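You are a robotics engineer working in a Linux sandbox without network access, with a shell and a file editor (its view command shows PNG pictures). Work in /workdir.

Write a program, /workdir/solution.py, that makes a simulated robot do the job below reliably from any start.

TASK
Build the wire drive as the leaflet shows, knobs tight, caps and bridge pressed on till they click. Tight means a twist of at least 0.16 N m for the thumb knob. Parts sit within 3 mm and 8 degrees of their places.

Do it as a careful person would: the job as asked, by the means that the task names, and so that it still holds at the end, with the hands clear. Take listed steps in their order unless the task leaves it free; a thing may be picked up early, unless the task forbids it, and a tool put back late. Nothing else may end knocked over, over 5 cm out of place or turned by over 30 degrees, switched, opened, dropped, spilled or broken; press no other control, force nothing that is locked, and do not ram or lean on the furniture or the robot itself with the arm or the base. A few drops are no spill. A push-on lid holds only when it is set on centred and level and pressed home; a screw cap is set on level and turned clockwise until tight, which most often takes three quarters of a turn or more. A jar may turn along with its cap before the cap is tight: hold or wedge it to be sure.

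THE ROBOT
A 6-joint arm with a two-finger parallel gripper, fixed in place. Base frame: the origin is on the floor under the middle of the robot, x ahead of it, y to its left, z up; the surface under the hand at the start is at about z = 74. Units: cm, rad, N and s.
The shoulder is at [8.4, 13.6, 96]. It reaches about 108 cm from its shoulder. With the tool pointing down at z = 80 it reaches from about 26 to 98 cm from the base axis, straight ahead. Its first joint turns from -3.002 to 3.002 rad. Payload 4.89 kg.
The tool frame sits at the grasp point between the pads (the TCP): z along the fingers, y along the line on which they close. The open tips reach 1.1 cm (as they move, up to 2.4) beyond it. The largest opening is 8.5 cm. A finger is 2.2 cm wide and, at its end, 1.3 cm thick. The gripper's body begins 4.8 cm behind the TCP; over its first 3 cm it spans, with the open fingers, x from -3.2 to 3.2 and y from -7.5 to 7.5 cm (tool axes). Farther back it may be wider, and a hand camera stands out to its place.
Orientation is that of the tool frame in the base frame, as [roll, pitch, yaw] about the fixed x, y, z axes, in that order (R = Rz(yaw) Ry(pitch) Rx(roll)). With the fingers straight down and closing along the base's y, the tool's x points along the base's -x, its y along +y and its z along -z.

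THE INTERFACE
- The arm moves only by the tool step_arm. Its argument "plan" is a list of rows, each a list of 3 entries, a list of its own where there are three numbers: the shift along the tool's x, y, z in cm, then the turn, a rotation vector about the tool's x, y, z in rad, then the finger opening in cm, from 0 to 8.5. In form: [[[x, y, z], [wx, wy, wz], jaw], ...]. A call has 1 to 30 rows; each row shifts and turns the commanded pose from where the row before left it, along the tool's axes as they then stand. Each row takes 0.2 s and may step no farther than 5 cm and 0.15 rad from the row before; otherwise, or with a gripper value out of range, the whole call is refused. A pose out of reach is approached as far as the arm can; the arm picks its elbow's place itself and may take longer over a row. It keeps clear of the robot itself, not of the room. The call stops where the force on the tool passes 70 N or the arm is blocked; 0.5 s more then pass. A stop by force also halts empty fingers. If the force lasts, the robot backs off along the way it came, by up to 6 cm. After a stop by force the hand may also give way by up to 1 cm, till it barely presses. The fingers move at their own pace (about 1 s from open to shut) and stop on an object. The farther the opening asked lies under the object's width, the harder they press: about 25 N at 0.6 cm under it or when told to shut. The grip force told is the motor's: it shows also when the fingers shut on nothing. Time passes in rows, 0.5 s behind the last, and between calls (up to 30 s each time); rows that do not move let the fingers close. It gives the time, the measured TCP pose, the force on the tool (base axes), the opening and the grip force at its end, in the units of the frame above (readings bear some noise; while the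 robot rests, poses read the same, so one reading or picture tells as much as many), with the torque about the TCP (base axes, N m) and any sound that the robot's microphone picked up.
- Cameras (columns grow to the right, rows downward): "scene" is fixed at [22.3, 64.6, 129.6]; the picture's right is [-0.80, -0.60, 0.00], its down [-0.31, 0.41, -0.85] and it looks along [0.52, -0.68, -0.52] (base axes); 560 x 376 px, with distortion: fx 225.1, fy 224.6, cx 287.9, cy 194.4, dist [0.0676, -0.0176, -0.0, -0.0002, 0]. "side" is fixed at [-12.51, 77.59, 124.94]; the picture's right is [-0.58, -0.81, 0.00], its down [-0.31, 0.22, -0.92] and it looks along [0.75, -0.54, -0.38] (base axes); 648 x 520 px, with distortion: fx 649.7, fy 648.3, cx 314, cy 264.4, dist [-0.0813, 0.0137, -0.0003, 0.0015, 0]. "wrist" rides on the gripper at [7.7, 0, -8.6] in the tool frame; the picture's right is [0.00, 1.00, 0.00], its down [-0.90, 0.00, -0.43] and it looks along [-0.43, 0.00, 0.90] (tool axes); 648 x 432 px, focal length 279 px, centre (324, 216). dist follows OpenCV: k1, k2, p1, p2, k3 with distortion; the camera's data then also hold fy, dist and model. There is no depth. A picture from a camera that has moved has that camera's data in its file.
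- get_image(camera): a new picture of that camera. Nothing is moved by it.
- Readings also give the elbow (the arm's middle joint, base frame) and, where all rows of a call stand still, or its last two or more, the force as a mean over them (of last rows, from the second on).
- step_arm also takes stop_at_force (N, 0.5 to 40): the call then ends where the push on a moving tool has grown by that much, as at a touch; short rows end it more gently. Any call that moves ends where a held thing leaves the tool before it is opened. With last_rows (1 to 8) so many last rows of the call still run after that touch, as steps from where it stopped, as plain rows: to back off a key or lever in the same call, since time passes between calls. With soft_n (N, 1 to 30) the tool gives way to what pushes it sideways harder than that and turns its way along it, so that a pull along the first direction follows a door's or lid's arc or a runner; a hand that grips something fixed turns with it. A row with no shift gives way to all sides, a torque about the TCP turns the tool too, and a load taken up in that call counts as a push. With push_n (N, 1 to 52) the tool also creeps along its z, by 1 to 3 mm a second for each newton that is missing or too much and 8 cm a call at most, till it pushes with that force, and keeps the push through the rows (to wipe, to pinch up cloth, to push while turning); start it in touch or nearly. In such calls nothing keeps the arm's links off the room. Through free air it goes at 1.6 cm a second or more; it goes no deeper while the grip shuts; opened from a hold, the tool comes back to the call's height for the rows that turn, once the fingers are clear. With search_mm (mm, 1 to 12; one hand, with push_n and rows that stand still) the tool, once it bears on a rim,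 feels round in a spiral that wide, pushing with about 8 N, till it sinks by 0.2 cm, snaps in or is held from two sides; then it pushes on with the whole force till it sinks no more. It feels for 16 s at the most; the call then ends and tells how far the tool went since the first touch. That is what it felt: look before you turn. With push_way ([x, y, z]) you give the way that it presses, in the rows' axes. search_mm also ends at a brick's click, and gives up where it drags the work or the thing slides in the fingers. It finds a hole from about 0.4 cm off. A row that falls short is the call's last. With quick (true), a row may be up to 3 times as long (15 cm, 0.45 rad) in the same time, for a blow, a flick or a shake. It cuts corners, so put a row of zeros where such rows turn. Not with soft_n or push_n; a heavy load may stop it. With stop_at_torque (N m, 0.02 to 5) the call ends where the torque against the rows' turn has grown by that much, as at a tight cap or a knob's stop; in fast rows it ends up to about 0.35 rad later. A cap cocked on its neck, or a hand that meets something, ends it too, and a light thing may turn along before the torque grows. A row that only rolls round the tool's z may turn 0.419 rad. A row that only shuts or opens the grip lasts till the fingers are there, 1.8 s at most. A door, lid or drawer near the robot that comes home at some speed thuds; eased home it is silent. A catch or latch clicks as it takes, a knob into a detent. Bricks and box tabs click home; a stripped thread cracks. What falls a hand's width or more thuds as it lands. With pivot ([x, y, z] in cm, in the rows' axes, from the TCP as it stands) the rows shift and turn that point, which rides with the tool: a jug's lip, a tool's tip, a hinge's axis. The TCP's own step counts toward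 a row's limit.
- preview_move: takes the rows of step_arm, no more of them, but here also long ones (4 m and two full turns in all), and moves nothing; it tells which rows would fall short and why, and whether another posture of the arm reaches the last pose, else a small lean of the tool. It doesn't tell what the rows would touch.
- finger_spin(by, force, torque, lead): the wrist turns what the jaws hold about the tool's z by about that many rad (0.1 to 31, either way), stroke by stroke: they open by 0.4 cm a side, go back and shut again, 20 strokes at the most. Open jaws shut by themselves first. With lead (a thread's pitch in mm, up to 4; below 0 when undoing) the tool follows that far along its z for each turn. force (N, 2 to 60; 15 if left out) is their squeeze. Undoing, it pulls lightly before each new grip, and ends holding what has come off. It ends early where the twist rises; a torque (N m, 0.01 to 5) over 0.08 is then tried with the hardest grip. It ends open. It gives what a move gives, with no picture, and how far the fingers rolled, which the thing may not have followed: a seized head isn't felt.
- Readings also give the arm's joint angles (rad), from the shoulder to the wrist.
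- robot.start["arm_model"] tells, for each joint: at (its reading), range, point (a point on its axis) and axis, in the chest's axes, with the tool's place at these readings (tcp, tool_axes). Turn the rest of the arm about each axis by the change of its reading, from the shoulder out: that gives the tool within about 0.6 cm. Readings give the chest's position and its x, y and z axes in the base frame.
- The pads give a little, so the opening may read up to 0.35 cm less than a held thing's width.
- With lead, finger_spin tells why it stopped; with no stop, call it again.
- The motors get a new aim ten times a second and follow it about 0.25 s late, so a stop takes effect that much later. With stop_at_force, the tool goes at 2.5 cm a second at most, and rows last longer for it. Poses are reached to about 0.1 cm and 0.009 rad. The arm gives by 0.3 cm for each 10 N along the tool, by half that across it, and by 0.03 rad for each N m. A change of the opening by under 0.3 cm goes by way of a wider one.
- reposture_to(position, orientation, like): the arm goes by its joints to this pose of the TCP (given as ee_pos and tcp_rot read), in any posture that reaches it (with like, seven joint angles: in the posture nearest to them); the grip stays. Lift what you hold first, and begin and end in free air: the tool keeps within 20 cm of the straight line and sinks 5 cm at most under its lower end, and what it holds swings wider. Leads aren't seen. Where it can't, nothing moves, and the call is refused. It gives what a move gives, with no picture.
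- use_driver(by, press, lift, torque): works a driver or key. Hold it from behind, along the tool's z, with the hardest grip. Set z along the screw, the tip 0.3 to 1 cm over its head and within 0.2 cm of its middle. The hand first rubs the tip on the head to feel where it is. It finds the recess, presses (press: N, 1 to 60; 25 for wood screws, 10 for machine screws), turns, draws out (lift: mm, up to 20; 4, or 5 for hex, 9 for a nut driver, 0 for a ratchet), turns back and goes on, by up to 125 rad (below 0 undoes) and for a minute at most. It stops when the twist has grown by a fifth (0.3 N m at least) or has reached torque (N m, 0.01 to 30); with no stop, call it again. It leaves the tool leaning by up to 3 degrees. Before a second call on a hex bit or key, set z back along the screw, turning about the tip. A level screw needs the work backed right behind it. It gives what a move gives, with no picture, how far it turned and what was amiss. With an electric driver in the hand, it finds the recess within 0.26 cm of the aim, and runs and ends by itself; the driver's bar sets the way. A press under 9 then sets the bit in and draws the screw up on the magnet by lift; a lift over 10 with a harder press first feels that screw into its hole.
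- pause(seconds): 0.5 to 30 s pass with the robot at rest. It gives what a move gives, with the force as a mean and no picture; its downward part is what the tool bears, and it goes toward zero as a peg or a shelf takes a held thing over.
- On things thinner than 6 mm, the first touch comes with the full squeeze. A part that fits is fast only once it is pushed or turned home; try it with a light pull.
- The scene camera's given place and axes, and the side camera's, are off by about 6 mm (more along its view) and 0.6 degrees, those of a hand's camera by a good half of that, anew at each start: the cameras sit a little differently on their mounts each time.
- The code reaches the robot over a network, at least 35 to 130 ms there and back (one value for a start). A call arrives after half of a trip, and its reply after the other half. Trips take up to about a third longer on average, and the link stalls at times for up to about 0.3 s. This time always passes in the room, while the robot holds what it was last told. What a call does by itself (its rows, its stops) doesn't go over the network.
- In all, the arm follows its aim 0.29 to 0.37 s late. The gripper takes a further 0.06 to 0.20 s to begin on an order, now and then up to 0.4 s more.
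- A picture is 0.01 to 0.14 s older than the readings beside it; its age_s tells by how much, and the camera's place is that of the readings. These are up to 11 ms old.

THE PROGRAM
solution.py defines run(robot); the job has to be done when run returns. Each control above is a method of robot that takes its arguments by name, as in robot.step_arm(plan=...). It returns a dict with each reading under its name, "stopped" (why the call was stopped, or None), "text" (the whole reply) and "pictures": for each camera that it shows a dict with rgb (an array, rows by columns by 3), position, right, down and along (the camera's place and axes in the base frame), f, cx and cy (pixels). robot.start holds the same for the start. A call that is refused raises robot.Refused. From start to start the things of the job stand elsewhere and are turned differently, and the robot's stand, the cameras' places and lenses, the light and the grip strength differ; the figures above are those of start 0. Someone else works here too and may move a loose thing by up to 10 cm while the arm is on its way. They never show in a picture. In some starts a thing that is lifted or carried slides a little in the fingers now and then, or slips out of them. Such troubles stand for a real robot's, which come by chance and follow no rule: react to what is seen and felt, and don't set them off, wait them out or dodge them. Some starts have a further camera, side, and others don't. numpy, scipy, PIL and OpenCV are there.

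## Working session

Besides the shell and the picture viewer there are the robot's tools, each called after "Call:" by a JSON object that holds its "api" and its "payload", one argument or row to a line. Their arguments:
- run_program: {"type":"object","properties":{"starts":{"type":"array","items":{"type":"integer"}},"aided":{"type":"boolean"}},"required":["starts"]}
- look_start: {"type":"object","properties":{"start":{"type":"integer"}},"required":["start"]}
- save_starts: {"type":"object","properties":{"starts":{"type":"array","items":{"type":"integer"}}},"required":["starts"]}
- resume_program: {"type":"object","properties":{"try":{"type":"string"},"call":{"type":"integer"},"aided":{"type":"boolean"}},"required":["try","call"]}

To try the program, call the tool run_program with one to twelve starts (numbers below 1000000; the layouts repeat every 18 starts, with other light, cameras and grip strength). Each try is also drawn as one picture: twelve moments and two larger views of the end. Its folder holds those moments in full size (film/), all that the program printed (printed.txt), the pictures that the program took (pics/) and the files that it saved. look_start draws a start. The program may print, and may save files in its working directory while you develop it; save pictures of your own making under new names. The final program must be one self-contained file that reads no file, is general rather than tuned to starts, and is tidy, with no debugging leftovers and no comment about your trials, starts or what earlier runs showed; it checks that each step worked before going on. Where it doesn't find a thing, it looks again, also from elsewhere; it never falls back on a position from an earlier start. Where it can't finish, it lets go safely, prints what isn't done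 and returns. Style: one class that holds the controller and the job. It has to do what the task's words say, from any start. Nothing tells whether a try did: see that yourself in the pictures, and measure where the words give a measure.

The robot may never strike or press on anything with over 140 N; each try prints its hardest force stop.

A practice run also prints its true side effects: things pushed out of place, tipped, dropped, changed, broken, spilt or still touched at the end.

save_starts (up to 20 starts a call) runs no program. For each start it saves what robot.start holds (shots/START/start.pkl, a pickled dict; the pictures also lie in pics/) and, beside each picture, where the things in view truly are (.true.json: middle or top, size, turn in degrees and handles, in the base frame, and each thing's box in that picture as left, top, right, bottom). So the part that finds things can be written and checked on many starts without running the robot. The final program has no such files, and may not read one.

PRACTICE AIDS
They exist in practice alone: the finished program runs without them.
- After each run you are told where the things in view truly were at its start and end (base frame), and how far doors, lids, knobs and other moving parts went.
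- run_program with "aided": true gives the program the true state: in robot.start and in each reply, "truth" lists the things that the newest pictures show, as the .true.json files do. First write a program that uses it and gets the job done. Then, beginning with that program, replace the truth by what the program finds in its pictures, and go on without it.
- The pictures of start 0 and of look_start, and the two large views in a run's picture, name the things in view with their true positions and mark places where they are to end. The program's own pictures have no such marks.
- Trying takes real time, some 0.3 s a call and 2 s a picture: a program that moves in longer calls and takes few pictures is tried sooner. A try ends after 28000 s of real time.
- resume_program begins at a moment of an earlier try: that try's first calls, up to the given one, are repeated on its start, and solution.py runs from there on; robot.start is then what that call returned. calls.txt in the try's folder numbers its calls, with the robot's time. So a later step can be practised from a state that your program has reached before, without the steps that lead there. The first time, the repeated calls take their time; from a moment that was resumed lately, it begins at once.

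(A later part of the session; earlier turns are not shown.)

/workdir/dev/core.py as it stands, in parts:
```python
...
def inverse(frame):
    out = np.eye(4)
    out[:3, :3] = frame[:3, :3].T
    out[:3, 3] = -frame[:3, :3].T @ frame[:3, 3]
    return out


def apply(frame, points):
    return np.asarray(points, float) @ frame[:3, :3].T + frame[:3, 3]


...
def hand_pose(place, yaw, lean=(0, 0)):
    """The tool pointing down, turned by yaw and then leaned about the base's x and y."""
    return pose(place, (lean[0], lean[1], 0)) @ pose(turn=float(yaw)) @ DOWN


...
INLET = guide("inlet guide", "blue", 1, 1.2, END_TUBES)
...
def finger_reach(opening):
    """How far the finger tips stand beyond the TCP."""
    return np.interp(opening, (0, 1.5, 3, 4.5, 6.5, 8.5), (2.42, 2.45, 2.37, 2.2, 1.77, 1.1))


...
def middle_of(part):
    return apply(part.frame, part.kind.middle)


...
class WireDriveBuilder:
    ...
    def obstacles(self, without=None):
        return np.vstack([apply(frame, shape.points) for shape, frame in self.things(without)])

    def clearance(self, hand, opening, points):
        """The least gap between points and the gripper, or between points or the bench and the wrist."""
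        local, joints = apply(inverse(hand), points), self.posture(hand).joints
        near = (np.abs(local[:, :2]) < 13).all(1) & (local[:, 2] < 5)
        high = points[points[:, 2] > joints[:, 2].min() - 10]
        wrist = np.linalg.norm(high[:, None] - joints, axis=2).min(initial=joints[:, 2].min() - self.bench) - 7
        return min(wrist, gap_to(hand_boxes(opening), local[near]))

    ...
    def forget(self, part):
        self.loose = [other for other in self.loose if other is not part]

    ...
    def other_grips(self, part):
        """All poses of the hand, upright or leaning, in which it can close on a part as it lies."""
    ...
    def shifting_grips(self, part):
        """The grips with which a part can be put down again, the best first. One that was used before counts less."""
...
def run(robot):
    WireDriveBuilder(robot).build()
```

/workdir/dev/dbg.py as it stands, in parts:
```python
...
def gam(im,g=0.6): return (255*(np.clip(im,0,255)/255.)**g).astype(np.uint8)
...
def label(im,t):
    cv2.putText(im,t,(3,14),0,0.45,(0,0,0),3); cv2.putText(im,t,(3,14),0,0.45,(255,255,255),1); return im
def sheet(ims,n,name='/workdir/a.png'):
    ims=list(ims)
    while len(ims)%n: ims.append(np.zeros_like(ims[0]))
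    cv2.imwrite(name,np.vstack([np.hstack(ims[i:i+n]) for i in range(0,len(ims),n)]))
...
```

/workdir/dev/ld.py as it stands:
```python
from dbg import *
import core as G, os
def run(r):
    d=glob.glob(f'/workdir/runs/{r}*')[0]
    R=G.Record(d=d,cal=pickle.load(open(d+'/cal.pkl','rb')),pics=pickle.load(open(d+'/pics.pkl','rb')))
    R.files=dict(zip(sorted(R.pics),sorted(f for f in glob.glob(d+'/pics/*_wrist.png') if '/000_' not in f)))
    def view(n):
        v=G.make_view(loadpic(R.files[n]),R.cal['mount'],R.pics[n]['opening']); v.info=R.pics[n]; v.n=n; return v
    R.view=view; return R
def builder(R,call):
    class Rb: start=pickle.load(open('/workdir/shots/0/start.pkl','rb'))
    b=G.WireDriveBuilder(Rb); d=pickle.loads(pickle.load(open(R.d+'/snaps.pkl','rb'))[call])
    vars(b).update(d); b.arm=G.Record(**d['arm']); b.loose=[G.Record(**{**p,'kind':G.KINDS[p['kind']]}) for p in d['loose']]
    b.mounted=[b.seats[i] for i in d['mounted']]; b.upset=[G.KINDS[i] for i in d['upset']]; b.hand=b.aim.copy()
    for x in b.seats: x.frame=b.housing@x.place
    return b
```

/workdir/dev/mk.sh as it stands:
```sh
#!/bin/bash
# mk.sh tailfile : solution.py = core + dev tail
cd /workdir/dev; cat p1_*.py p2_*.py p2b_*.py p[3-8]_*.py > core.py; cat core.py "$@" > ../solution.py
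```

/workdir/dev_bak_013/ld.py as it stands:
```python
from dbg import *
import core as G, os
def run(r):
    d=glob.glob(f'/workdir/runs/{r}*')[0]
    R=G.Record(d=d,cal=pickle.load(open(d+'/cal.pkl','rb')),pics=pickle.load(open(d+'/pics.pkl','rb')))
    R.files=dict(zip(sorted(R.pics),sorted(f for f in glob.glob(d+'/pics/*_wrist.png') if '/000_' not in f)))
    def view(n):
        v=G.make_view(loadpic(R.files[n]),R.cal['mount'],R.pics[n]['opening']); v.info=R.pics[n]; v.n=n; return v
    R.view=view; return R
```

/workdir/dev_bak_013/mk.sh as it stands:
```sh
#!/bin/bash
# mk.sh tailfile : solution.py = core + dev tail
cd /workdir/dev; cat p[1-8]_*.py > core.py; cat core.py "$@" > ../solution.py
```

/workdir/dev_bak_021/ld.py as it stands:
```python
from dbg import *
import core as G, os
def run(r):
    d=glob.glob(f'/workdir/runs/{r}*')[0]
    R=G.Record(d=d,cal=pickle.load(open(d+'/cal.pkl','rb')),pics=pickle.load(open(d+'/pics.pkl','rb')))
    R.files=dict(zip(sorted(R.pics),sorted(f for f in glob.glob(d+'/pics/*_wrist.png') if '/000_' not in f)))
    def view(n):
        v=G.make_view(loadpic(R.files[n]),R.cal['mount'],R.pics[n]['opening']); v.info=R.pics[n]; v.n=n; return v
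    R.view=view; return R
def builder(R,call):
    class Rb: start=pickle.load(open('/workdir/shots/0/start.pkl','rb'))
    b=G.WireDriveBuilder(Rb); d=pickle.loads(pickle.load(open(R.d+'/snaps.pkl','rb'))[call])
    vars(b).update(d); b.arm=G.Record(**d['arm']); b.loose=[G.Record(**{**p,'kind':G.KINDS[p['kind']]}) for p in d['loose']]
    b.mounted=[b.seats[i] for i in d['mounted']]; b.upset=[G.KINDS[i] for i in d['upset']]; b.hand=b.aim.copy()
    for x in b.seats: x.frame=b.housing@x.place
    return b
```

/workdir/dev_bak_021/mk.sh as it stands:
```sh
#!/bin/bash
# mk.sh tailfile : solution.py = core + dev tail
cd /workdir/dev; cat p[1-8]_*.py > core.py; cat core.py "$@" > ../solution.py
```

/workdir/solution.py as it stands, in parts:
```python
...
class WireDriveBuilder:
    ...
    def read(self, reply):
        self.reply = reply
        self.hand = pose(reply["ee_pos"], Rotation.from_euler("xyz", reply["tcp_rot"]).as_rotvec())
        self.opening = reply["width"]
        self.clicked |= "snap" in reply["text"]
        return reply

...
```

```bash
cd /workdir/dev; cat > y1.py <<'EOF'
from ld import *
from core import *
from ld import run
import time
R=run('023_start91'); b=builder(R,740)
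for p in b.loose: print(p.kind.name,middle_of(p).round(1),p.examined)
print([s.kind.name for s in b.mounted])
p=[p for p in b.loose if p.kind is INLET][0]
print(inverse(b.housing)@p.frame)
print(apply(inverse(b.housing),middle_of(p)))
g=list(b.other_grips(p)); print(len(g))
g=b.shifting_grips(p); print(len(g))
b.forget(p)
points, own = b.obstacles(), apply(p.frame, p.kind.points)
tops=own[own[:, 2] > own[:, 2].max() - 0.1]; print(apply(inverse(b.housing),tops).round(1)[::5])
for top in tops[::10]:
  print([round(b.clearance(hand_pose(top+(0,0,finger_reach(0)-.1),y),0,points),2) for y in np.arange(-3,3,.5)])
ns=sorted(R.pics); print(ns)
ims=[label(gam(R.view(n).image,0.7)[:,:,::-1].copy(),str(n)) for n in ns if 750<n<759]
sheet(ims,2)
EOF
python3 y1.py
```

```text
yellow cap [74.1 17.  74.7] False
tensioner [54.1 34.3 74.8] False
inlet guide [67.4 15.1 77.5] True
tensioner [ 59.8 -37.5  74.8] False
yellow cap [54.  14.  74.7] False
['drive roll', 'drive roll', 'thumb knob', 'thumb knob', 'left red arm', 'right red arm', 'green bridge', 'pressure roll', 'pressure roll', 'outlet guide']
[[-0.474 -0.001 -0.881 -3.712]
 [-0.881 -0.008  0.474  0.363]
 [-0.007  1.     0.003  0.542]
 [ 0.     0.     0.     1.   ]]
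[-5.174  0.566  0.543]
294
294
[[-4.2 -0.6  1.1]
 [-3.8  0.3  1.1]
 [-3.3  1.2  1.1]
 [-4.9 -0.4  1.1]
 [-5.8  0.1  1.1]
 [-5.3  2.6  1.2]
 [-4.5  2.1  1.2]
 [-3.6  1.7  1.2]
 [-5.6  2.4  1.2]
 [-6.   1.5  1.1]
 [-6.5  0.6  1.1]
 [-3.6  3.5  1.1]]
[np.float64(-0.62), np.float64(-0.64), np.float64(-0.62), np.float64(-0.64), np.float64(-0.63), np.float64(-0.62), np.float64(-0.58), np.float64(-0.64), np.float64(-0.65), np.float64(-0.64), np.float64(-0.65), np.float64(-0.62)]
[np.float64(-0.62), np.float64(-0.59), np.float64(-0.54), np.float64(-0.63), np.float64(-0.56), np.float64(-0.5), np.float64(-0.62), np.float64(-0.62), np.float64(-0.47), np.float64(-0.62), np.float64(-0.61), np.float64(-0.49)]
[np.float64(-0.64), np.float64(-0.46), np.float64(-0.51), np.float64(-0.64), np.float64(-0.62), np.float64(-0.65), np.float64(-0.64), np.float64(-0.52), np.float64(-0.45), np.float64(-0.65), np.float64(-0.63), np.float64(-0.64)]
[np.float64(-0.56), np.float64(-0.61), np.float64(-0.63), np.float64(-0.62), np.float64(-0.59), np.float64(-0.54), np.float64(-0.54), np.float64(-0.6), np.float64(-0.63), np.float64(-0.63), np.float64(-0.6), np.float64(-0.55)]
[np.float64(-0.61), np.float64(-0.44), np.float64(-0.34), np.float64(-0.36), np.float64(-0.57), np.float64(-0.64), np.float64(-0.64), np.float64(-0.47), np.float64(-0.37), np.float64(-0.35), np.float64(-0.49), np.float64(-0.63)]
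[np.float64(-0.62), np.float64(-0.51), np.float64(-0.65), np.float64(-0.56), np.float64(-0.35), np.float64(-0.54), np.float64(-0.62), np.float64(-0.51), np.float64(-0.62), np.float64(-0.64), np.float64(-0.36), np.float64(-0.46)]
[672, 674, 676, 678, 681, 683, 685, 687, 689, 691, 693, 695, 697, 699, 701, 703, 705, 707, 709, 711, 713, 715, 717, 719, 721, 726, 729, 743, 745, 747, 749, 752, 754, 756, 758, 761, 763, 765, 767, 770, 772, 774, 776, 779, 781, 783, 785, 788, 790, 792, 794]
```

```bash
cd /workdir; bash dev/mk.sh tail_log.py; python3 -c "import ast;ast.parse(open('solution.py').read())"
```

```text
(no output)
```

Call:
{"api": "run_program", "payload": {
  "starts": [120,121,122,123,124,125,126,127,128,129]
}}

```text
start 120: the program ran to its end; ended at 1356 s after 495 calls; force stops 0; side effects: none; picture: runs/024_start120/film.png
truly, at the start (base frame, cm): inlet guide middle [92.2, 27.9, 75.3], turned 78.0 degrees; middle guide middle [85.3, -29.8, 75.3], turned 107.0 degrees; outlet guide middle [74.8, -11.6, 75.3], turned -117.0 degrees; drive roll middle [68.0, 18.0, 74.6], turned 17.0 degrees; left red arm middle [61.3, 21.7, 75.7], turned -86.0 degrees; pressure roll middle [94.4, 57.1, 74.6], turned 5.0 degrees; tensioner middle [58.6, 53.7, 74.9], turned -136.0 degrees; drive roll middle [64.5, -15.2, 74.6], turned 81.0 degrees; right red arm middle [89.2, 3.2, 75.7], turned 117.0 degrees; pressure roll middle [65.9, -25.9, 74.6], turned 59.0 degrees; tensioner middle [75.7, -27.9, 74.9], turned -40.0 degrees; thumb knob middle [85.5, 26.8, 75.0], turned -179.0 degrees; yellow cap middle [94.1, 43.6, 74.6], turned 108.0 degrees; thumb knob middle [87.6, -17.8, 75.0], turned -180.0 degrees; yellow cap middle [86.3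, -8.6, 74.6], turned -12.0 degrees; green bridge middle [84.3, 42.7, 74.8], turned -73.0 degrees
truly, at the end (base frame, cm): inlet guide middle [76.7, 24.9, 78.3], turned -90.0 degrees; middle guide middle [76.7, 15.0, 78.3], turned 90.0 degrees; outlet guide middle [76.7, 5.1, 78.3], turned 90.0 degrees; drive roll middle [74.6, 19.5, 78.6], turned 90.0 degrees; left red arm middle [79.2, 20.0, 78.7], turned -90.0 degrees; pressure roll middle [78.7, 10.5, 78.6], turned -26.0 degrees; tensioner middle [79.3, 23.7, 79.6], turned -89.0 degrees; drive roll middle [74.6, 10.5, 78.6], turned 151.0 degrees; right red arm middle [79.2, 10.0, 78.7], turned -90.0 degrees; pressure roll middle [78.8, 19.5, 78.6], turned 97.0 degrees; tensioner middle [79.3, 6.3, 79.6], turned -90.0 degrees; thumb knob middle [74.7, 19.5, 80.2], turned 146.0 degrees; yellow cap middle [78.8, 10.5, 79.9], turned 7.0 degrees; thumb knob middle [74.7, 10.5, 80.2], turned 56.0 degrees; yellow cap middle [78.8, 19.5, 79.9], turned 8.0 degrees; green bridge middle [79.5, 15.0, 79.7], turned -90.0 degrees
the drive roll slipped out of the fingers
The wire drive is built.

start 121: the program ran to its end; ended at 1243 s after 469 calls; force stops 0; side effects: none; picture: runs/024_start121/film.png
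truly, at the start (base frame, cm): inlet guide middle [45.3, 28.0, 75.3], turned 65.0 degrees; middle guide middle [57.0, 5.1, 75.3], turned 51.0 degrees; outlet guide middle [45.4, 1.4, 75.3], turned 118.0 degrees; drive roll middle [72.3, 34.8, 74.6], turned -111.0 degrees; left red arm middle [63.2, 50.3, 75.7], turned -39.0 degrees; pressure roll middle [67.2, 60.3, 74.6], turned -143.0 degrees; tensioner middle [66.8, 73.4, 74.9], turned 98.0 degrees; drive roll middle [66.0, -20.8, 74.6], turned 74.0 degrees; right red arm middle [90.8, 6.1, 75.7], turned 16.0 degrees; pressure roll middle [78.5, -15.4, 74.6], turned -25.0 degrees; tensioner middle [45.6, -15.5, 74.9], turned 160.0 degrees; thumb knob middle [77.6, 60.3, 75.0], turned -11.0 degrees; yellow cap middle [55.0, 40.0, 74.6], turned 97.0 degrees; thumb knob middle [51.0, 11.3, 75.0], turned 89.0 degrees; yellow cap middle [60.9, -2.0, 74.6], turned -131.0 degrees; green bridge middle [48.4, 55.2, 74.8], turned 54.0 degrees
truly, at the end (base frame, cm): inlet guide middle [61.7, 34.9, 78.3], turned -90.0 degrees; middle guide middle [61.7, 25.0, 78.3], turned 90.0 degrees; outlet guide middle [61.7, 15.1, 78.3], turned 90.0 degrees; drive roll middle [59.7, 29.5, 78.6], turned -149.0 degrees; left red arm middle [64.2, 30.0, 78.7], turned -89.0 degrees; pressure roll middle [63.7, 29.5, 78.6], turned -173.0 degrees; tensioner middle [64.3, 16.3, 79.6], turned -91.0 degrees; drive roll middle [59.6, 20.5, 78.6], turned 91.0 degrees; right red arm middle [64.2, 20.0, 78.7], turned -91.0 degrees; pressure roll middle [63.7, 20.5, 78.6], turned -87.0 degrees; tensioner middle [64.3, 33.5, 79.6], turned -91.0 degrees; thumb knob middle [59.7, 20.5, 80.2], turned -15.0 degrees; yellow cap middle [63.7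, 29.5, 79.9], turned 67.0 degrees; thumb knob middle [59.7, 29.5, 80.2], turned -45.0 degrees; yellow cap middle [63.7, 20.5, 79.9], turned 168.0 degrees; green bridge middle [64.5, 25.0, 79.7], turned -90.0 degrees
The wire drive is built.

start 122: the program ran to its end; ended at 1304 s after 482 calls; force stops 0; side effects: none; picture: runs/024_start122/film.png
truly, at the start (base frame, cm): inlet guide middle [59.5, 42.2, 75.3], turned 99.0 degrees; middle guide middle [76.1, -16.8, 75.3], turned 29.0 degrees; outlet guide middle [54.5, -34.5, 75.3], turned 23.0 degrees; drive roll middle [48.7, 51.2, 74.6], turned -139.0 degrees; left red arm middle [73.0, 25.0, 75.7], turned -171.0 degrees; pressure roll middle [53.1, 20.3, 74.6], turned -45.0 degrees; tensioner middle [66.4, 57.6, 74.9], turned -10.0 degrees; drive roll middle [46.2, -15.7, 74.6], turned -167.0 degrees; right red arm middle [55.3, -21.3, 75.7], turned 114.0 degrees; pressure roll middle [73.2, -30.7, 74.6], turned -110.0 degrees; tensioner middle [52.6, 5.1, 74.9], turned -12.0 degrees; thumb knob middle [42.9, 28.9, 75.0], turned -36.0 degrees; yellow cap middle [67.6, 33.3, 74.6], turned -37.0 degrees; thumb knob middle [62.8, -13.9, 75.0], turned 1.0 degrees; yellow cap middle [74.8, 6.2, 74.6], turned 141.0 degrees; green bridge middle [87.7, 45.7, 74.8], turned 64.0 degrees
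truly, at the end (base frame, cm): inlet guide middle [61.7, 24.9, 78.3], turned -90.0 degrees; middle guide middle [61.7, 15.0, 78.3], turned 90.0 degrees; outlet guide middle [61.7, 5.1, 78.3], turned 90.0 degrees; drive roll middle [59.6, 19.5, 78.6], turned 150.0 degrees; left red arm middle [64.2, 20.0, 78.7], turned -90.0 degrees; pressure roll middle [63.8, 19.5, 78.6], turned -109.0 degrees; tensioner middle [64.3, 6.4, 79.6], turned -90.0 degrees; drive roll middle [59.7, 10.5, 78.6], turned -150.0 degrees; right red arm middle [64.2, 10.0, 78.7], turned -90.0 degrees; pressure roll middle [63.8, 10.5, 78.6], turned -166.0 degrees; tensioner middle [64.3, 23.6, 79.6], turned -90.0 degrees; thumb knob middle [59.6, 19.5, 80.2], turned 158.0 degrees; yellow cap middle [63.8, 19.5, 79.9], turned -6.0 degrees; thumb knob middle [59.6, 10.5, 80.2], turned -115.0 degrees; yellow cap middle [63.8, 10.5, 79.9], turned 75.0 degrees; green bridge middle [64.5, 15.0, 79.7], turned 90.0 degrees
the drive roll slipped out of the fingers
The wire drive is built.

start 123: the program ran to its end; ended at 1515 s after 564 calls; force stops 0; side effects: none; picture: runs/024_start123/film.png
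truly, at the start (base frame, cm): inlet guide middle [84.7, 30.2, 75.3], turned -70.0 degrees; middle guide middle [78.4, 3.8, 75.3], turned -42.0 degrees; outlet guide middle [78.7, -13.9, 75.3], turned 11.0 degrees; drive roll middle [70.5, 58.1, 74.6], turned -79.0 degrees; left red arm middle [88.3, 41.7, 75.7], turned 107.0 degrees; pressure roll middle [79.7, 40.7, 74.6], turned -175.0 degrees; tensioner middle [59.7, 40.0, 74.9], turned 154.0 degrees; drive roll middle [86.4, -2.0, 74.6], turned -108.0 degrees; right red arm middle [51.9, 9.6, 75.7], turned -129.0 degrees; pressure roll middle [63.4, 15.9, 74.6], turned 110.0 degrees; tensioner middle [67.1, -19.0, 74.9], turned -89.0 degrees; thumb knob middle [62.8, 65.7, 75.0], turned 142.0 degrees; yellow cap middle [67.4, 73.0, 74.6], turned -16.0 degrees; thumb knob middle [51.4, -4.9, 75.0], turned 22.0 degrees; yellow cap middle [78.9, 10.4, 74.6], turned 99.0 degrees; green bridge middle [81.0, 65.0, 74.8], turned 100.0 degrees
truly, at the end (base frame, cm): inlet guide middle [71.7, 34.9, 78.3], turned -90.0 degrees; middle guide middle [71.7, 25.0, 78.3], turned -90.0 degrees; outlet guide middle [71.7, 15.1, 78.3], turned 90.0 degrees; drive roll middle [69.7, 29.5, 78.6], turned -151.0 degrees; left red arm middle [74.2, 30.0, 78.7], turned -90.0 degrees; pressure roll middle [73.8, 29.5, 78.6], turned 97.0 degrees; tensioner middle [74.3, 33.6, 79.6], turned -90.0 degrees; drive roll middle [69.7, 20.5, 78.6], turned -90.0 degrees; right red arm middle [74.2, 20.0, 78.7], turned -90.0 degrees; pressure roll middle [73.8, 20.5, 78.6], turned 156.0 degrees; tensioner middle [74.3, 16.3, 79.6], turned -90.0 degrees; thumb knob middle [69.6, 29.5, 80.2], turned -41.0 degrees; yellow cap middle [73.8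, 20.5, 79.9], turned -94.0 degrees; thumb knob middle [69.7, 20.5, 80.2], turned -97.0 degrees; yellow cap middle [73.8, 29.5, 79.9], turned 68.0 degrees; green bridge middle [74.5, 25.0, 79.7], turned 90.0 degrees
the yellow cap slipped out of the fingers
The wire drive is built.

start 124: the program ran to its end; ended at 1475 s after 546 calls; force stops 0; side effects: none; picture: runs/024_start124/film.png
truly, at the start (base frame, cm): inlet guide middle [54.6, 69.3, 75.3], turned 68.0 degrees; middle guide middle [67.1, 1.2, 75.3], turned -94.0 degrees; outlet guide middle [36.8, 1.9, 75.3], turned 44.0 degrees; drive roll middle [65.0, 43.1, 74.6], turned 99.0 degrees; left red arm middle [68.3, 51.6, 75.7], turned 2.0 degrees; pressure roll middle [47.4, 30.6, 74.6], turned -175.0 degrees; tensioner middle [60.7, 58.2, 74.9], turned 105.0 degrees; drive roll middle [66.8, -11.6, 74.6], turned 137.0 degrees; right red arm middle [52.2, -25.0, 75.7], turned 102.0 degrees; pressure roll middle [57.6, -6.2, 74.6], turned -27.0 degrees; tensioner middle [75.0, -21.7, 74.9], turned -180.0 degrees; thumb knob middle [70.0, 64.3, 75.0], turned 117.0 degrees; yellow cap middle [56.3, 50.7, 74.6], turned 154.0 degrees; thumb knob middle [54.3, -16.8, 75.0], turned 88.0 degrees; yellow cap middle [55.9, 1.3, 74.6], turned 74.0 degrees; green bridge middle [78.8, 56.7, 74.8], turned 142.0 degrees
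truly, at the end (base frame, cm): inlet guide middle [56.7, 34.9, 78.3], turned -90.0 degrees; middle guide middle [56.7, 25.0, 78.3], turned -90.0 degrees; outlet guide middle [56.7, 15.1, 78.3], turned 90.0 degrees; drive roll middle [54.7, 29.5, 78.6], turned 150.0 degrees; left red arm middle [59.2, 30.0, 78.7], turned -90.0 degrees; pressure roll middle [58.8, 29.5, 78.6], turned 172.0 degrees; tensioner middle [59.3, 33.7, 79.6], turned -90.0 degrees; drive roll middle [54.6, 20.5, 78.6], turned -151.0 degrees; right red arm middle [59.1, 20.0, 78.7], turned -91.0 degrees; pressure roll middle [58.7, 20.5, 78.6], turned -90.0 degrees; tensioner middle [59.3, 16.3, 79.6], turned -91.0 degrees; thumb knob middle [54.6, 29.5, 80.2], turned -59.0 degrees; yellow cap middle [58.7, 29.5, 79.9], turned 125.0 degrees; thumb knob middle [54.6, 20.5, 80.2], turned -20.0 degrees; yellow cap middle [58.7, 20.5, 79.9], turned 14.0 degrees; green bridge middle [59.5, 25.0, 79.7], turned 90.0 degrees
the drive roll slipped out of the fingers
the drive roll slipped out of the fingers
The wire drive is built.

start 125: the program ran to its end; ended at 1419 s after 551 calls; force stops 0; side effects: none; picture: runs/024_start125/film.png
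truly, at the start (base frame, cm): inlet guide middle [56.4, 19.5, 75.3], turned -36.0 degrees; middle guide middle [85.8, 19.3, 75.3], turned -7.0 degrees; outlet guide middle [64.3, -6.7, 75.3], turned 147.0 degrees; drive roll middle [82.5, 27.5, 74.6], turned -101.0 degrees; left red arm middle [86.6, 42.9, 75.7], turned 26.0 degrees; pressure roll middle [75.6, 32.5, 74.6], turned -72.0 degrees; tensioner middle [78.9, 61.4, 74.9], turned -66.0 degrees; drive roll middle [62.0, -34.7, 74.6], turned -48.0 degrees; right red arm middle [80.2, -9.4, 75.7], turned -94.0 degrees; pressure roll middle [93.0, -17.6, 74.6], turned -177.0 degrees; tensioner middle [78.4, -24.2, 74.9], turned -120.0 degrees; thumb knob middle [74.4, 48.3, 75.0], turned -143.0 degrees; yellow cap middle [74.6, 71.9, 74.6], turned 175.0 degrees; thumb knob middle [79.3, 5.7, 75.0], turned 125.0 degrees; yellow cap middle [77.2, -36.6, 74.6], turned -86.0 degrees; green bridge middle [59.8, 44.6, 74.8], turned 101.0 degrees
truly, at the end (base frame, cm): inlet guide middle [70.8, 24.8, 78.2], turned -77.0 degrees; middle guide middle [71.7, 15.0, 78.3], turned -90.0 degrees; outlet guide middle [71.7, 5.1, 78.3], turned 90.0 degrees; drive roll middle [69.7, 19.5, 78.6], turned -150.0 degrees; left red arm middle [74.2, 20.0, 78.7], turned -89.0 degrees; pressure roll middle [73.7, 19.5, 78.6], turned -20.0 degrees; tensioner middle [74.3, 23.6, 79.6], turned -90.0 degrees; drive roll middle [69.6, 10.5, 78.6], turned -30.0 degrees; right red arm middle [74.3, 10.0, 78.7], turned -90.0 degrees; pressure roll middle [73.8, 10.5, 78.6], turned 116.0 degrees; tensioner middle [74.3, 6.4, 79.6], turned -90.0 degrees; thumb knob middle [69.7, 10.5, 80.2], turned 51.0 degrees; yellow cap middle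 [73.8, 10.5, 79.9], turned 175.0 degrees; thumb knob middle [69.7, 19.5, 80.2], turned 108.0 degrees; yellow cap middle [73.7, 19.5, 79.9], turned -46.0 degrees; green bridge middle [74.5, 15.0, 79.7], turned 90.0 degrees
the inlet guide was not where the fingers came down
the left red arm did not go onto its seat
The wire drive is built.

start 126: the program ran to its end; ended at 1428 s after 547 calls; force stops 0; side effects: none; picture: runs/024_start126/film.png
truly, at the start (base frame, cm): inlet guide middle [74.4, 53.7, 75.3], turned -41.0 degrees; middle guide middle [63.3, 2.7, 75.3], turned -35.0 degrees; outlet guide middle [74.5, 19.0, 75.3], turned 164.0 degrees; drive roll middle [44.7, 41.6, 74.6], turned -28.0 degrees; left red arm middle [73.4, 30.6, 75.7], turned 8.0 degrees; pressure roll middle [63.2, 52.4, 74.6], turned -133.0 degrees; tensioner middle [58.0, 45.1, 74.9], turned 90.0 degrees; drive roll middle [47.5, -12.1, 74.6], turned 169.0 degrees; right red arm middle [49.1, 25.4, 75.7], turned 57.0 degrees; pressure roll middle [76.8, -6.3, 74.6], turned 83.0 degrees; tensioner middle [70.7, -20.9, 74.9], turned 161.0 degrees; thumb knob middle [85.1, 47.3, 75.0], turned -97.0 degrees; yellow cap middle [60.6, 37.6, 74.6], turned -60.0 degrees; thumb knob middle [56.3, -7.5, 75.0], turned 23.0 degrees; yellow cap middle [58.6, -2.8, 74.6], turned -95.0 degrees; green bridge middle [78.2, 43.1, 74.8], turned -159.0 degrees
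truly, at the end (base frame, cm): inlet guide middle [61.2, 29.8, 78.1], turned -84.0 degrees; middle guide middle [61.7, 20.0, 78.3], turned -90.0 degrees; outlet guide middle [61.7, 10.1, 78.3], turned 90.0 degrees; drive roll middle [59.7, 24.5, 78.6], turned -86.0 degrees; left red arm middle [64.2, 25.0, 78.7], turned -90.0 degrees; pressure roll middle [63.7, 24.5, 78.6], turned -159.0 degrees; tensioner middle [64.3, 28.6, 79.6], turned -90.0 degrees; drive roll middle [59.7, 15.5, 78.6], turned -149.0 degrees; right red arm middle [64.3, 15.0, 78.7], turned -90.0 degrees; pressure roll middle [63.8, 15.5, 78.6], turned 21.0 degrees; tensioner middle [64.3, 11.4, 79.6], turned -90.0 degrees; thumb knob middle [59.7, 15.5, 80.2], turned -30.0 degrees; yellow cap middle [63.7, 24.5, 79.9], turned -21.0 degrees; thumb knob middle [59.7, 24.5, 80.2], turned -93.0 degrees; yellow cap middle [63.8, 15.5, 79.9], turned -155.0 degrees; green bridge middle [64.5, 20.0, 79.7], turned 90.0 degrees
the left red arm did not go onto its seat
the left red arm is not down on its seat
The wire drive is built.

start 127: the program ran to its end; ended at 1539 s after 542 calls; force stops 0; side effects: none; picture: runs/024_start127/film.png
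truly, at the start (base frame, cm): inlet guide middle [78.0, 18.2, 75.3], turned -89.0 degrees; middle guide middle [72.9, -12.5, 75.3], turned 163.0 degrees; outlet guide middle [51.7, -25.6, 75.3], turned -123.0 degrees; drive roll middle [62.1, 48.4, 74.6], turned 12.0 degrees; left red arm middle [73.9, 34.7, 75.7], turned 95.0 degrees; pressure roll middle [64.4, 31.3, 74.6], turned 110.0 degrees; tensioner middle [52.7, 33.7, 74.9], turned -68.0 degrees; drive roll middle [52.3, -6.5, 74.6], turned -56.0 degrees; right red arm middle [83.0, -20.4, 75.7], turned -87.0 degrees; pressure roll middle [63.3, -43.8, 74.6], turned -47.0 degrees; tensioner middle [58.2, -37.7, 74.9], turned -96.0 degrees; thumb knob middle [67.8, 55.7, 75.0], turned 135.0 degrees; thumb knob middle [49.9, 10.0, 75.0], turned -100.0 degrees; yellow cap middle [75.1, -17.3, 74.6], turned 119.0 degrees; green bridge middle [79.6, 40.2, 74.8], turned -113.0 degrees
truly, at the end (base frame, cm): inlet guide middle [66.7, 19.9, 78.3], turned -90.0 degrees; middle guide middle [66.7, 10.0, 78.3], turned -90.0 degrees; outlet guide middle [66.7, 0.1, 78.3], turned 91.0 degrees; drive roll middle [64.7, 14.5, 78.6], turned 30.0 degrees; left red arm middle [69.2, 15.0, 78.7], turned -90.0 degrees; pressure roll middle [68.7, 14.5, 78.6], turned 98.0 degrees; tensioner middle [69.3, 18.6, 79.6], turned -90.0 degrees; drive roll middle [64.7, 5.5, 78.6], turned 30.0 degrees; right red arm middle [69.1, 5.0, 78.7], turned -91.0 degrees; pressure roll middle [68.7, 5.5, 78.6], turned -75.0 degrees; tensioner middle [69.3, 1.4, 79.6], turned -89.0 degrees; thumb knob middle [64.7, 5.5, 80.2], turned 149.0 degrees; yellow cap middle [68.7, 5.5, 79.9], turned 164.0 degrees; thumb knob middle [64.7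, 14.5, 80.2], turned 120.0 degrees; yellow cap middle [68.7, 14.5, 79.9], turned 149.0 degrees; green bridge middle [69.5, 10.0, 79.7], turned 90.0 degrees
the drive roll slipped out of the fingers
the tensioner slipped out of the fingers
The wire drive is built.

start 128: the program ran to its end; ended at 1656 s after 584 calls; force stops 0; side effects: none; picture: runs/024_start128/film.png
truly, at the start (base frame, cm): inlet guide middle [49.9, 43.8, 75.3], turned 174.0 degrees; middle guide middle [72.0, -18.3, 75.3], turned 119.0 degrees; outlet guide middle [83.5, 19.9, 75.3], turned -104.0 degrees; drive roll middle [76.1, 64.9, 74.6], turned -108.0 degrees; left red arm middle [69.0, 43.9, 75.7], turned 140.0 degrees; pressure roll middle [76.4, 33.0, 74.6], turned -30.0 degrees; tensioner middle [92.0, 46.6, 74.9], turned -74.0 degrees; drive roll middle [59.4, 4.9, 74.6], turned -20.0 degrees; right red arm middle [78.0, -0.6, 75.7], turned -100.0 degrees; pressure roll middle [58.9, -5.4, 74.6], turned 11.0 degrees; tensioner middle [55.0, -15.8, 74.9], turned -43.0 degrees; thumb knob middle [83.5, 57.1, 75.0], turned 14.0 degrees; yellow cap middle [76.9, 47.4, 74.6], turned 158.0 degrees; thumb knob middle [77.4, 7.9, 75.0], turned 68.0 degrees; yellow cap middle [63.2, -31.5, 74.6], turned -116.0 degrees; green bridge middle [47.9, 52.8, 74.8], turned 95.0 degrees
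truly, at the end (base frame, cm): inlet guide middle [66.7, 29.9, 78.3], turned -90.0 degrees; middle guide middle [66.7, 20.0, 78.3], turned 90.0 degrees; outlet guide middle [66.7, 10.1, 78.3], turned 90.0 degrees; drive roll middle [64.7, 15.5, 78.6], turned -89.0 degrees; left red arm middle [69.2, 25.0, 78.7], turned -90.0 degrees; pressure roll middle [68.7, 24.5, 78.6], turned -43.0 degrees; tensioner middle [69.3, 11.4, 79.6], turned -90.0 degrees; drive roll middle [64.6, 24.5, 78.6], turned 29.0 degrees; right red arm middle [69.3, 15.0, 78.7], turned -90.0 degrees; pressure roll middle [68.8, 15.5, 78.6], turned -51.0 degrees; tensioner middle [69.3, 28.6, 79.6], turned -90.0 degrees; thumb knob middle [64.7, 15.5, 80.2], turned 17.0 degrees; yellow cap middle [68.8, 24.5, 79.9], turned 126.0 degrees; thumb knob middle [64.6, 24.5, 80.2], turned -67.0 degrees; yellow cap middle [68.8, 15.5, 79.9], turned -157.0 degrees; green bridge middle [69.5, 20.0, 79.7], turned 90.0 degrees
the green bridge was not between the fingers
the yellow cap did not click
the tensioner slipped out of the fingers
The wire drive is built.

start 129: the program ran to its end; ended at 2213 s after 726 calls; force stops 0; side effects: none; picture: runs/024_start129/film.png
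truly, at the start (base frame, cm): inlet guide middle [86.7, 52.0, 75.3], turned -95.0 degrees; middle guide middle [87.1, -38.1, 75.3], turned 143.0 degrees; outlet guide middle [70.3, -50.7, 75.3], turned -79.0 degrees; drive roll middle [67.2, 31.5, 74.6], turned 146.0 degrees; left red arm middle [80.4, 46.2, 75.7], turned 86.0 degrees; pressure roll middle [58.5, 20.2, 74.6], turned -178.0 degrees; tensioner middle [62.3, 49.2, 74.9], turned -107.0 degrees; drive roll middle [81.0, 12.8, 74.6], turned -121.0 degrees; right red arm middle [94.8, -31.2, 75.7], turned 12.0 degrees; pressure roll middle [75.9, -28.2, 74.6], turned 56.0 degrees; tensioner middle [67.6, -35.0, 74.9], turned 153.0 degrees; thumb knob middle [86.8, 4.7, 75.0], turned -136.0 degrees; yellow cap middle [89.4, 15.6, 74.6], turned 156.0 degrees; thumb knob middle [66.9, -13.5, 75.0], turned -55.0 degrees; yellow cap middle [83.0, -8.8, 74.6], turned 22.0 degrees; green bridge middle [98.3, 37.0, 74.8], turned -177.0 degrees
truly, at the end (base frame, cm): inlet guide middle [71.7, 14.9, 78.3], turned -90.0 degrees; middle guide middle [71.7, 5.0, 78.3], turned 90.0 degrees; outlet guide middle [71.7, -4.9, 78.3], turned 90.0 degrees; drive roll middle [69.6, 0.5, 78.6], turned 92.0 degrees; left red arm middle [74.2, 10.0, 78.7], turned -90.0 degrees; pressure roll middle [73.8, 9.5, 78.6], turned 170.0 degrees; tensioner middle [74.3, -3.6, 79.6], turned -90.0 degrees; drive roll middle [69.7, 9.5, 78.6], turned 150.0 degrees; right red arm middle [74.2, 0.0, 78.7], turned -91.0 degrees; pressure roll middle [73.7, 0.5, 78.6], turned 12.0 degrees; tensioner middle [74.3, 13.5, 79.6], turned -90.0 degrees; thumb knob middle [69.7, 9.5, 80.2], turned 137.0 degrees; yellow cap middle [73.7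, 9.5, 79.9], turned 156.0 degrees; thumb knob middle [69.7, 0.5, 80.2], turned -171.0 degrees; yellow cap middle [73.7, 0.5, 79.9], turned -38.0 degrees; green bridge middle [74.5, 5.0, 79.7], turned 90.0 degrees
the inlet guide slipped out of the fingers
the right red arm slipped out of the fingers
the right red arm was not between the fingers
the tensioner slipped out of the fingers
the tensioner slipped out of the fingers
the tensioner slipped out of the fingers
The wire drive is built.
```

```bash
cd /workdir; ls runs/024_start125; cut -c1-200 runs/024_start125/log.txt | sed -n 1,110p
```

```text
cal.pkl
calls.txt
film
film.png
log.txt
pics
pics.pkl
printed.txt
snaps.pkl
solution.py
 study [pic3] + 16 minmark 1.51 odd [] - []
housing [71.69 14.98 76.89] [ 0.04 -0.02  0.04]
# 50 [<inlet guide -11.2>] t 124.3 cpu 55
   !! 54 grasp the inlet guide was not where the fingers came down [55.04 20.3  77.78] t 132.9 None
recover 54 [<inlet guide -11.2>]
# 55 [<inlet guide -11.2>] t 134.7 cpu 56
  search 55 [inlet guide]
   study [pic58] + [<inlet guide [55.7 19.9 75.3] up1.0 m1.80>] - []
   examine 62 [<inlet guide [55.7 19.9 75.3] up1.0 m1.80>]
    study [pic65] + [<inlet guide [55.7 19.9 75.3] up1.0 m1.78>] - []
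   examined [('<inlet guide [55.7 19.9 75.3] up1.0 m1.78>', array([0., 0., 1.]), '')]
  grasp t 195.7 <inlet guide [55.7 19.9 75.3] up1.0 m1.78> {opening=2.60 mark=2.35 width=1.20} lean 0.0  w 1.21 32.8 
  hold 81 True [0.87 0.9 ] [-0.  0. -0.] [ 0. -0.  0.] 
   . 83 step_arm {'stop_at_force': 8} [-0.05  0.03 -0.01] F [0.6, -0.3, 0.6] w 1.21 touch 
  lower True [-0.05  0.03 -0.01] [0.6, -0.3, 0.6]
 inspect <inlet guide -11.2> 0.82 
# 94 [<middle guide 0.0>] t 221.3 cpu 68
  grasp t 236.7 <middle guide [85.7 19.2 75.3] up1.0 m1.51> {opening=2.60 mark=2.33 width=1.20} lean 0.0  w 1.2 32.6 
  hold 103 True [0.79 0.77] [0. 0. 0.] [ 0. -0. -0.] 
   . 109 step_arm {'stop_at_force': 8} [-0.06  0.02 -0.01] F [0.8, -0.7, -0.3] w 1.2 touch 
  lower True [-0.06  0.02 -0.01] [0.8, -0.7, -0.3]
 inspect <middle guide 0.0> 0.83 
# 120 [<outlet guide 11.2>] t 266.9 cpu 71
  grasp t 280.8 <outlet guide [64.9 -7.2 75.3] up1.0 m1.85> {opening=2.60 mark=2.34 width=1.20} lean 0.0  w 1.22 33.4 
  hold 129 True [0.86 0.86] [-0.  0.  0.] [ 0. -0.  0.] 
   . 132 step_arm {'stop_at_force': 8} [ 0.07 -0.03  0.21] F [4.0, 1.1, -2.7] w 1.22 touch 
   . 133 step_arm {'push_n': 8, 'search_mm': 3} [ 0.1  -0.03 -0.  ] F [4.1, 1.8, 8.8] w 1.22  ['the tool went since the first touch: [0.05, 0.0, 0.01]']
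  lower True [ 0.1  -0.03 -0.  ] [4.1, 1.8, 8.8]
 inspect <outlet guide 11.2> 0.81 
# 144 [<drive roll -4.5>] t 325.4 cpu 72
  grasp t 338.5 <drive roll [82.4 27.5 74.5] up1.0 m1.85> {opening=5.34 mark=2.36 width=3.94} lean 0.0  w 4.03 36.0 
  hold 154 True [0.84 0.84] [ 0. -0.  0.] [ 0. -0. -0.] 
  lower True [-0.04  0.08  0.03] [-0.1, 1.0, 4.5]
 inspect <drive roll -4.5> 0.83 
# 171 [<drive roll 4.5>] t 375.2 cpu 76
  grasp t 390.2 <drive roll [ 62.  -34.7  74.5] up1.0 m1.92> {opening=5.34 mark=2.38 width=3.94} lean 0.0  w 3.96 35.3 
  hold 181 True [0.9 0.9] [-0. -0. -0.] [ 0. -0. -0.] 
   . 187 step_arm {'stop_at_force': 8} [0.01 0.05 0.01] F [0.1, 3.9, 0.0] w 3.96 touch 
  lower True [0.01 0.05 0.01] [0.1, 3.9, 0.0]
 inspect <drive roll 4.5> 0.8 
# 198 [<thumb knob -4.5>] t 428.8 cpu 78
  grasp t 444.7 <thumb knob [79.2  5.7 75. ] up1.0 m1.77> {opening=3.88 mark=1.93 width=2.48} lean 0.0  w 2.47 29.2 
  hold 207 True [0.96 0.96] [0. 0. 0.] [-0. -0.  0.] 
   . 212 step_arm {'stop_at_force': 8} [-0.02 -0.07  0.61] F [-2.1, 0.0, 0.1] w 2.47 touch 
  lower True [-0.02 -0.07  0.61] [-2.1, 0.0, 0.1]
  . 213 finger_spin {'by': 20, 'force': 15, 'torque': 0.22, 'lead': 1}  F [-1.1, -0.2, 0.2] w 3.67  ['fingers rolled: 18.326', 'strokes: 7']
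  . 215 finger_spin {'by': 20, 'force': 15, 'torque': 0.22, 'lead': 1}  F [-0.1, -0.6, -0.1] w 3.56  ['fingers rolled: 15.708', 'strokes: 6']
  . 217 finger_spin {'by': 20, 'force': 15, 'torque': 0.22, 'lead': 1}  F [0.1, -0.3, 0.1] w 3.61 the twist at the wrist rose to the torque asked for ['fingers rolled: 3.526', 'strokes: 4']
# 227 [<thumb knob 4.5>] t 638.7 cpu 82
  grasp t 651.7 <thumb knob [74.4 48.3 75. ] up1.0 m1.80> {opening=3.88 mark=2.29 width=2.48} lean 0.0  w 2.47 30.5 
  hold 237 True [0.77 0.77] [0. 0. 0.] [ 0. -0. -0.] 
   . 243 step_arm {'stop_at_force': 8} [-0.01  0.12  0.62] F [0.1, -0.1, 0.3] w 2.47 touch 
  lower True [-0.01  0.12  0.62] [0.1, -0.1, 0.3]
  . 244 finger_spin {'by': 20, 'force': 15, 'torque': 0.22, 'lead': 1}  F [0.1, -0.6, -0.7] w 3.65  ['fingers rolled: 18.326', 'strokes: 7']
  . 245 finger_spin {'by': 20, 'force': 15, 'torque': 0.22, 'lead': 1}  F [-0.3, -0.7, 0.2] w 3.65  ['fingers rolled: 15.708', 'strokes: 6']
  . 249 finger_spin {'by': 20, 'force': 15, 'torque': 0.22, 'lead': 1}  F [0.0, 0.7, 0.8] w 3.72 the twist at the wrist rose to the torque asked for ['fingers rolled: 3.526', 'strokes: 4']
# 259 [<left red arm -1.3>] t 852.3 cpu 84
  grasp t 879.5 <left red arm [86.2 42.8 74.6] up1.0 m2.13> {mark=4.08 width=1.90 opening=3.30} lean 0.0 ('pinch', array([-1.,  0.,  0.]), array([-7.3,  0.5,  1.4])) w 1.86 30.8 
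  set_down up [0. 0. 1.]
   . 269 step_arm {'stop_at_force': 3} [-27.78   5.11  -2.99] F [0.3, 0.5, 0.4] w 1.86 touch 
  grasp t 898.8 <left red arm [75.9 42.  74.6] up1.0 m2.10> {opening=2.38 mark=2.31 width=0.98} lean 0.01  w 0.99 36.8 
  hold 281 True [0.9  0.91] [ 0.01 -0.   -0.  ] [ 0. -0.  0.] 
   . 285 step_arm {'stop_at_force': 8} [ 0.02 -0.1   0.41] F [0.2, -2.3, 0.9] w 0.99 touch 
   twist False [ 0.06 -0.23  0.41] [3.4, -2.7, 1.8]
   twist False [ 0.13 -0.3   0.41] [-9.2, -7.1, 4.1]
   twist False [ 0.05 -0.12  0.42] [3.8, -2.2, 3.7]
  lower False [ 0.05 -0.12  0.42] [3.8, -2.2, 3.7]
  hold 307 False [0.32 0.35] [ 0.02 -0.    0.  ] [ 0.   -0.    0.01] 
  !! 307 insert the left red arm did not go onto its seat [73.2 19.4 84.5] t 942.0 None
recover 307 [<left red arm -1.3>]
 set_down up [0. 0. 1.]
  . 310 step_arm {'stop_at_force': 3} [  0.38 -16.04  -3.  ] F [-0.5, 0.7, -0.5] w 0.99 touch 
# 312 [<left red arm -1.3>] t 952.6 cpu 103
  grasp t 962.4 <left red arm [57.7 20.  74.6] up1.0 m2.07> {opening=2.38 mark=2.38 width=0.98} lean 0.0  w 1.01 36.7 
  hold 322 True [0.91 0.91] [-0. -0.  0.] [-0. -0. -0.] 
   . 325 step_arm {'stop_at_force': 8} [-0.07 -0.   -0.02] F [0.6, -2.6, 0.1] w 1.01 touch 
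  lower True [-0.07 -0.   -0.02] [0.6, -2.6, 0.1]
 inspect <left red arm -1.3> 0.84 
# 336 [<right red arm 1.3>] t 995.5 cpu 105
  grasp t 1010.6 <right red arm [80.2 -9.8 74.6] up1.0 m2.06> {opening=2.38 mark=2.39 width=0.98} lean 0.0  w 0.97 36.8 
  hold 346 True [0.93 0.92] [0.01 0.   0.  ] [-0.  0. -0.] 
   . 352 step_arm {'stop_at_force': 8} [ 0.01  0.03 -0.04] F [-0.4, 0.4, 0.7] w 0.97 touch 
  lower True [ 0.01  0.03 -0.04] [-0.4, 0.4, 0.7]
 inspect <right red arm 1.3> 0.83 
# 363 [<green bridge 0.0>] t 1047.2 cpu 107
  grasp t 1061.5 <green bridge [59.7 44.6 74.7] up1.0 m1.88> {opening=5.60 mark=2.39 width=4.20} lean 0.0  w 4.22 34.1 
  hold 373 True [0.95 0.95] [ 0. -0.  0.] [-0.  0.  0.] 
   . 376 step_arm {'stop_at_force': 8} [-0.01  0.03  0.05] F [-1.2, 0.1, -0.3] w 4.22 touch ['heard: snap']
  lower True [-0.01  0.03  0.05] [-1.2, 0.1, -0.3]
# 387 [<pressure roll -4.5>] t 1093.7 cpu 108
  grasp t 1109.2 <pressure roll [75.6 32.5 74.5] up1.0 m2.00> {opening=5.36 mark=2.35 width=3.96} lean 0.0  w 3.98 34.8 
  hold 397 True [0.86 0.86] [-0.  0. -0.] [-0. -0. -0.] 
  lower True [0.06 0.02 0.99] [0.2, 0.3, -0.8]
 inspect <pressure roll -4.5> 0.81 
# 412 [<pressure roll 4.5>] t 1143.1 cpu 113
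  grasp t 1158.2 <pressure roll [ 92.9 -17.6  74.5] up1.0 m2.11> {opening=5.36 mark=2.33 width=3.96} lean 0.01  w 3.91 36.6 
  hold 422 True [0.89 0.9 ] [ 0. -0.  0.] [ 0. -0.  0.] 
   ease_down None [ 0.08 -0.05  1.13] [0.0, -0.1, -0.5]
  lower True [ 0.08 -0.05  1.13] [0.0, -0.1, -0.5]
 inspect <pressure roll 4.5> 0.87 
# 438 [<yellow cap -4.5>] t 1192.6 cpu 116
  grasp t 1207.2 <yellow cap [ 77.2 -36.6  74.7] up1.0 m1.95> {opening=3.28 mark=2.40 width=1.88} lean 0.0  w 1.88 36.1 
  hold 448 True [0.93 0.94] [0. 0. 0.] [ 0. -0.  0.] 
   . 454 step_arm {'stop_at_force': 8} [0.04 0.02 0.01] F [1.8, -0.4, 7.6] w 1.88  ['heard: snap']
  lower True [0.04 0.02 0.01] [1.8, -0.4, 7.6]
# 466 [<yellow cap 4.5>] t 1247.7 cpu 118
  grasp t 1269.5 <yellow cap [74.6 71.9 74.7] up1.0 m1.95> {mark=3.47 width=1.88 opening=3.28} lean 0.32 ('pinch', array([-0.7,  0.7,  0. ]), array([0.1, 0.1, 0.6])) w 1.88 36.9 
  set_down up [0. 0. 1.]
   . 476 step_arm {'stop_at_force': 3} [-43.48  -7.69  -5.24] F [0.5, 0.0, 0.0] w 1.88 touch 
  grasp t 1291.4 <yellow cap [66.  54.  74.7] up1.0 m1.90> {opening=3.28 mark=2.37 width=1.88} lean 0.0  w 1.87 30.3 
```

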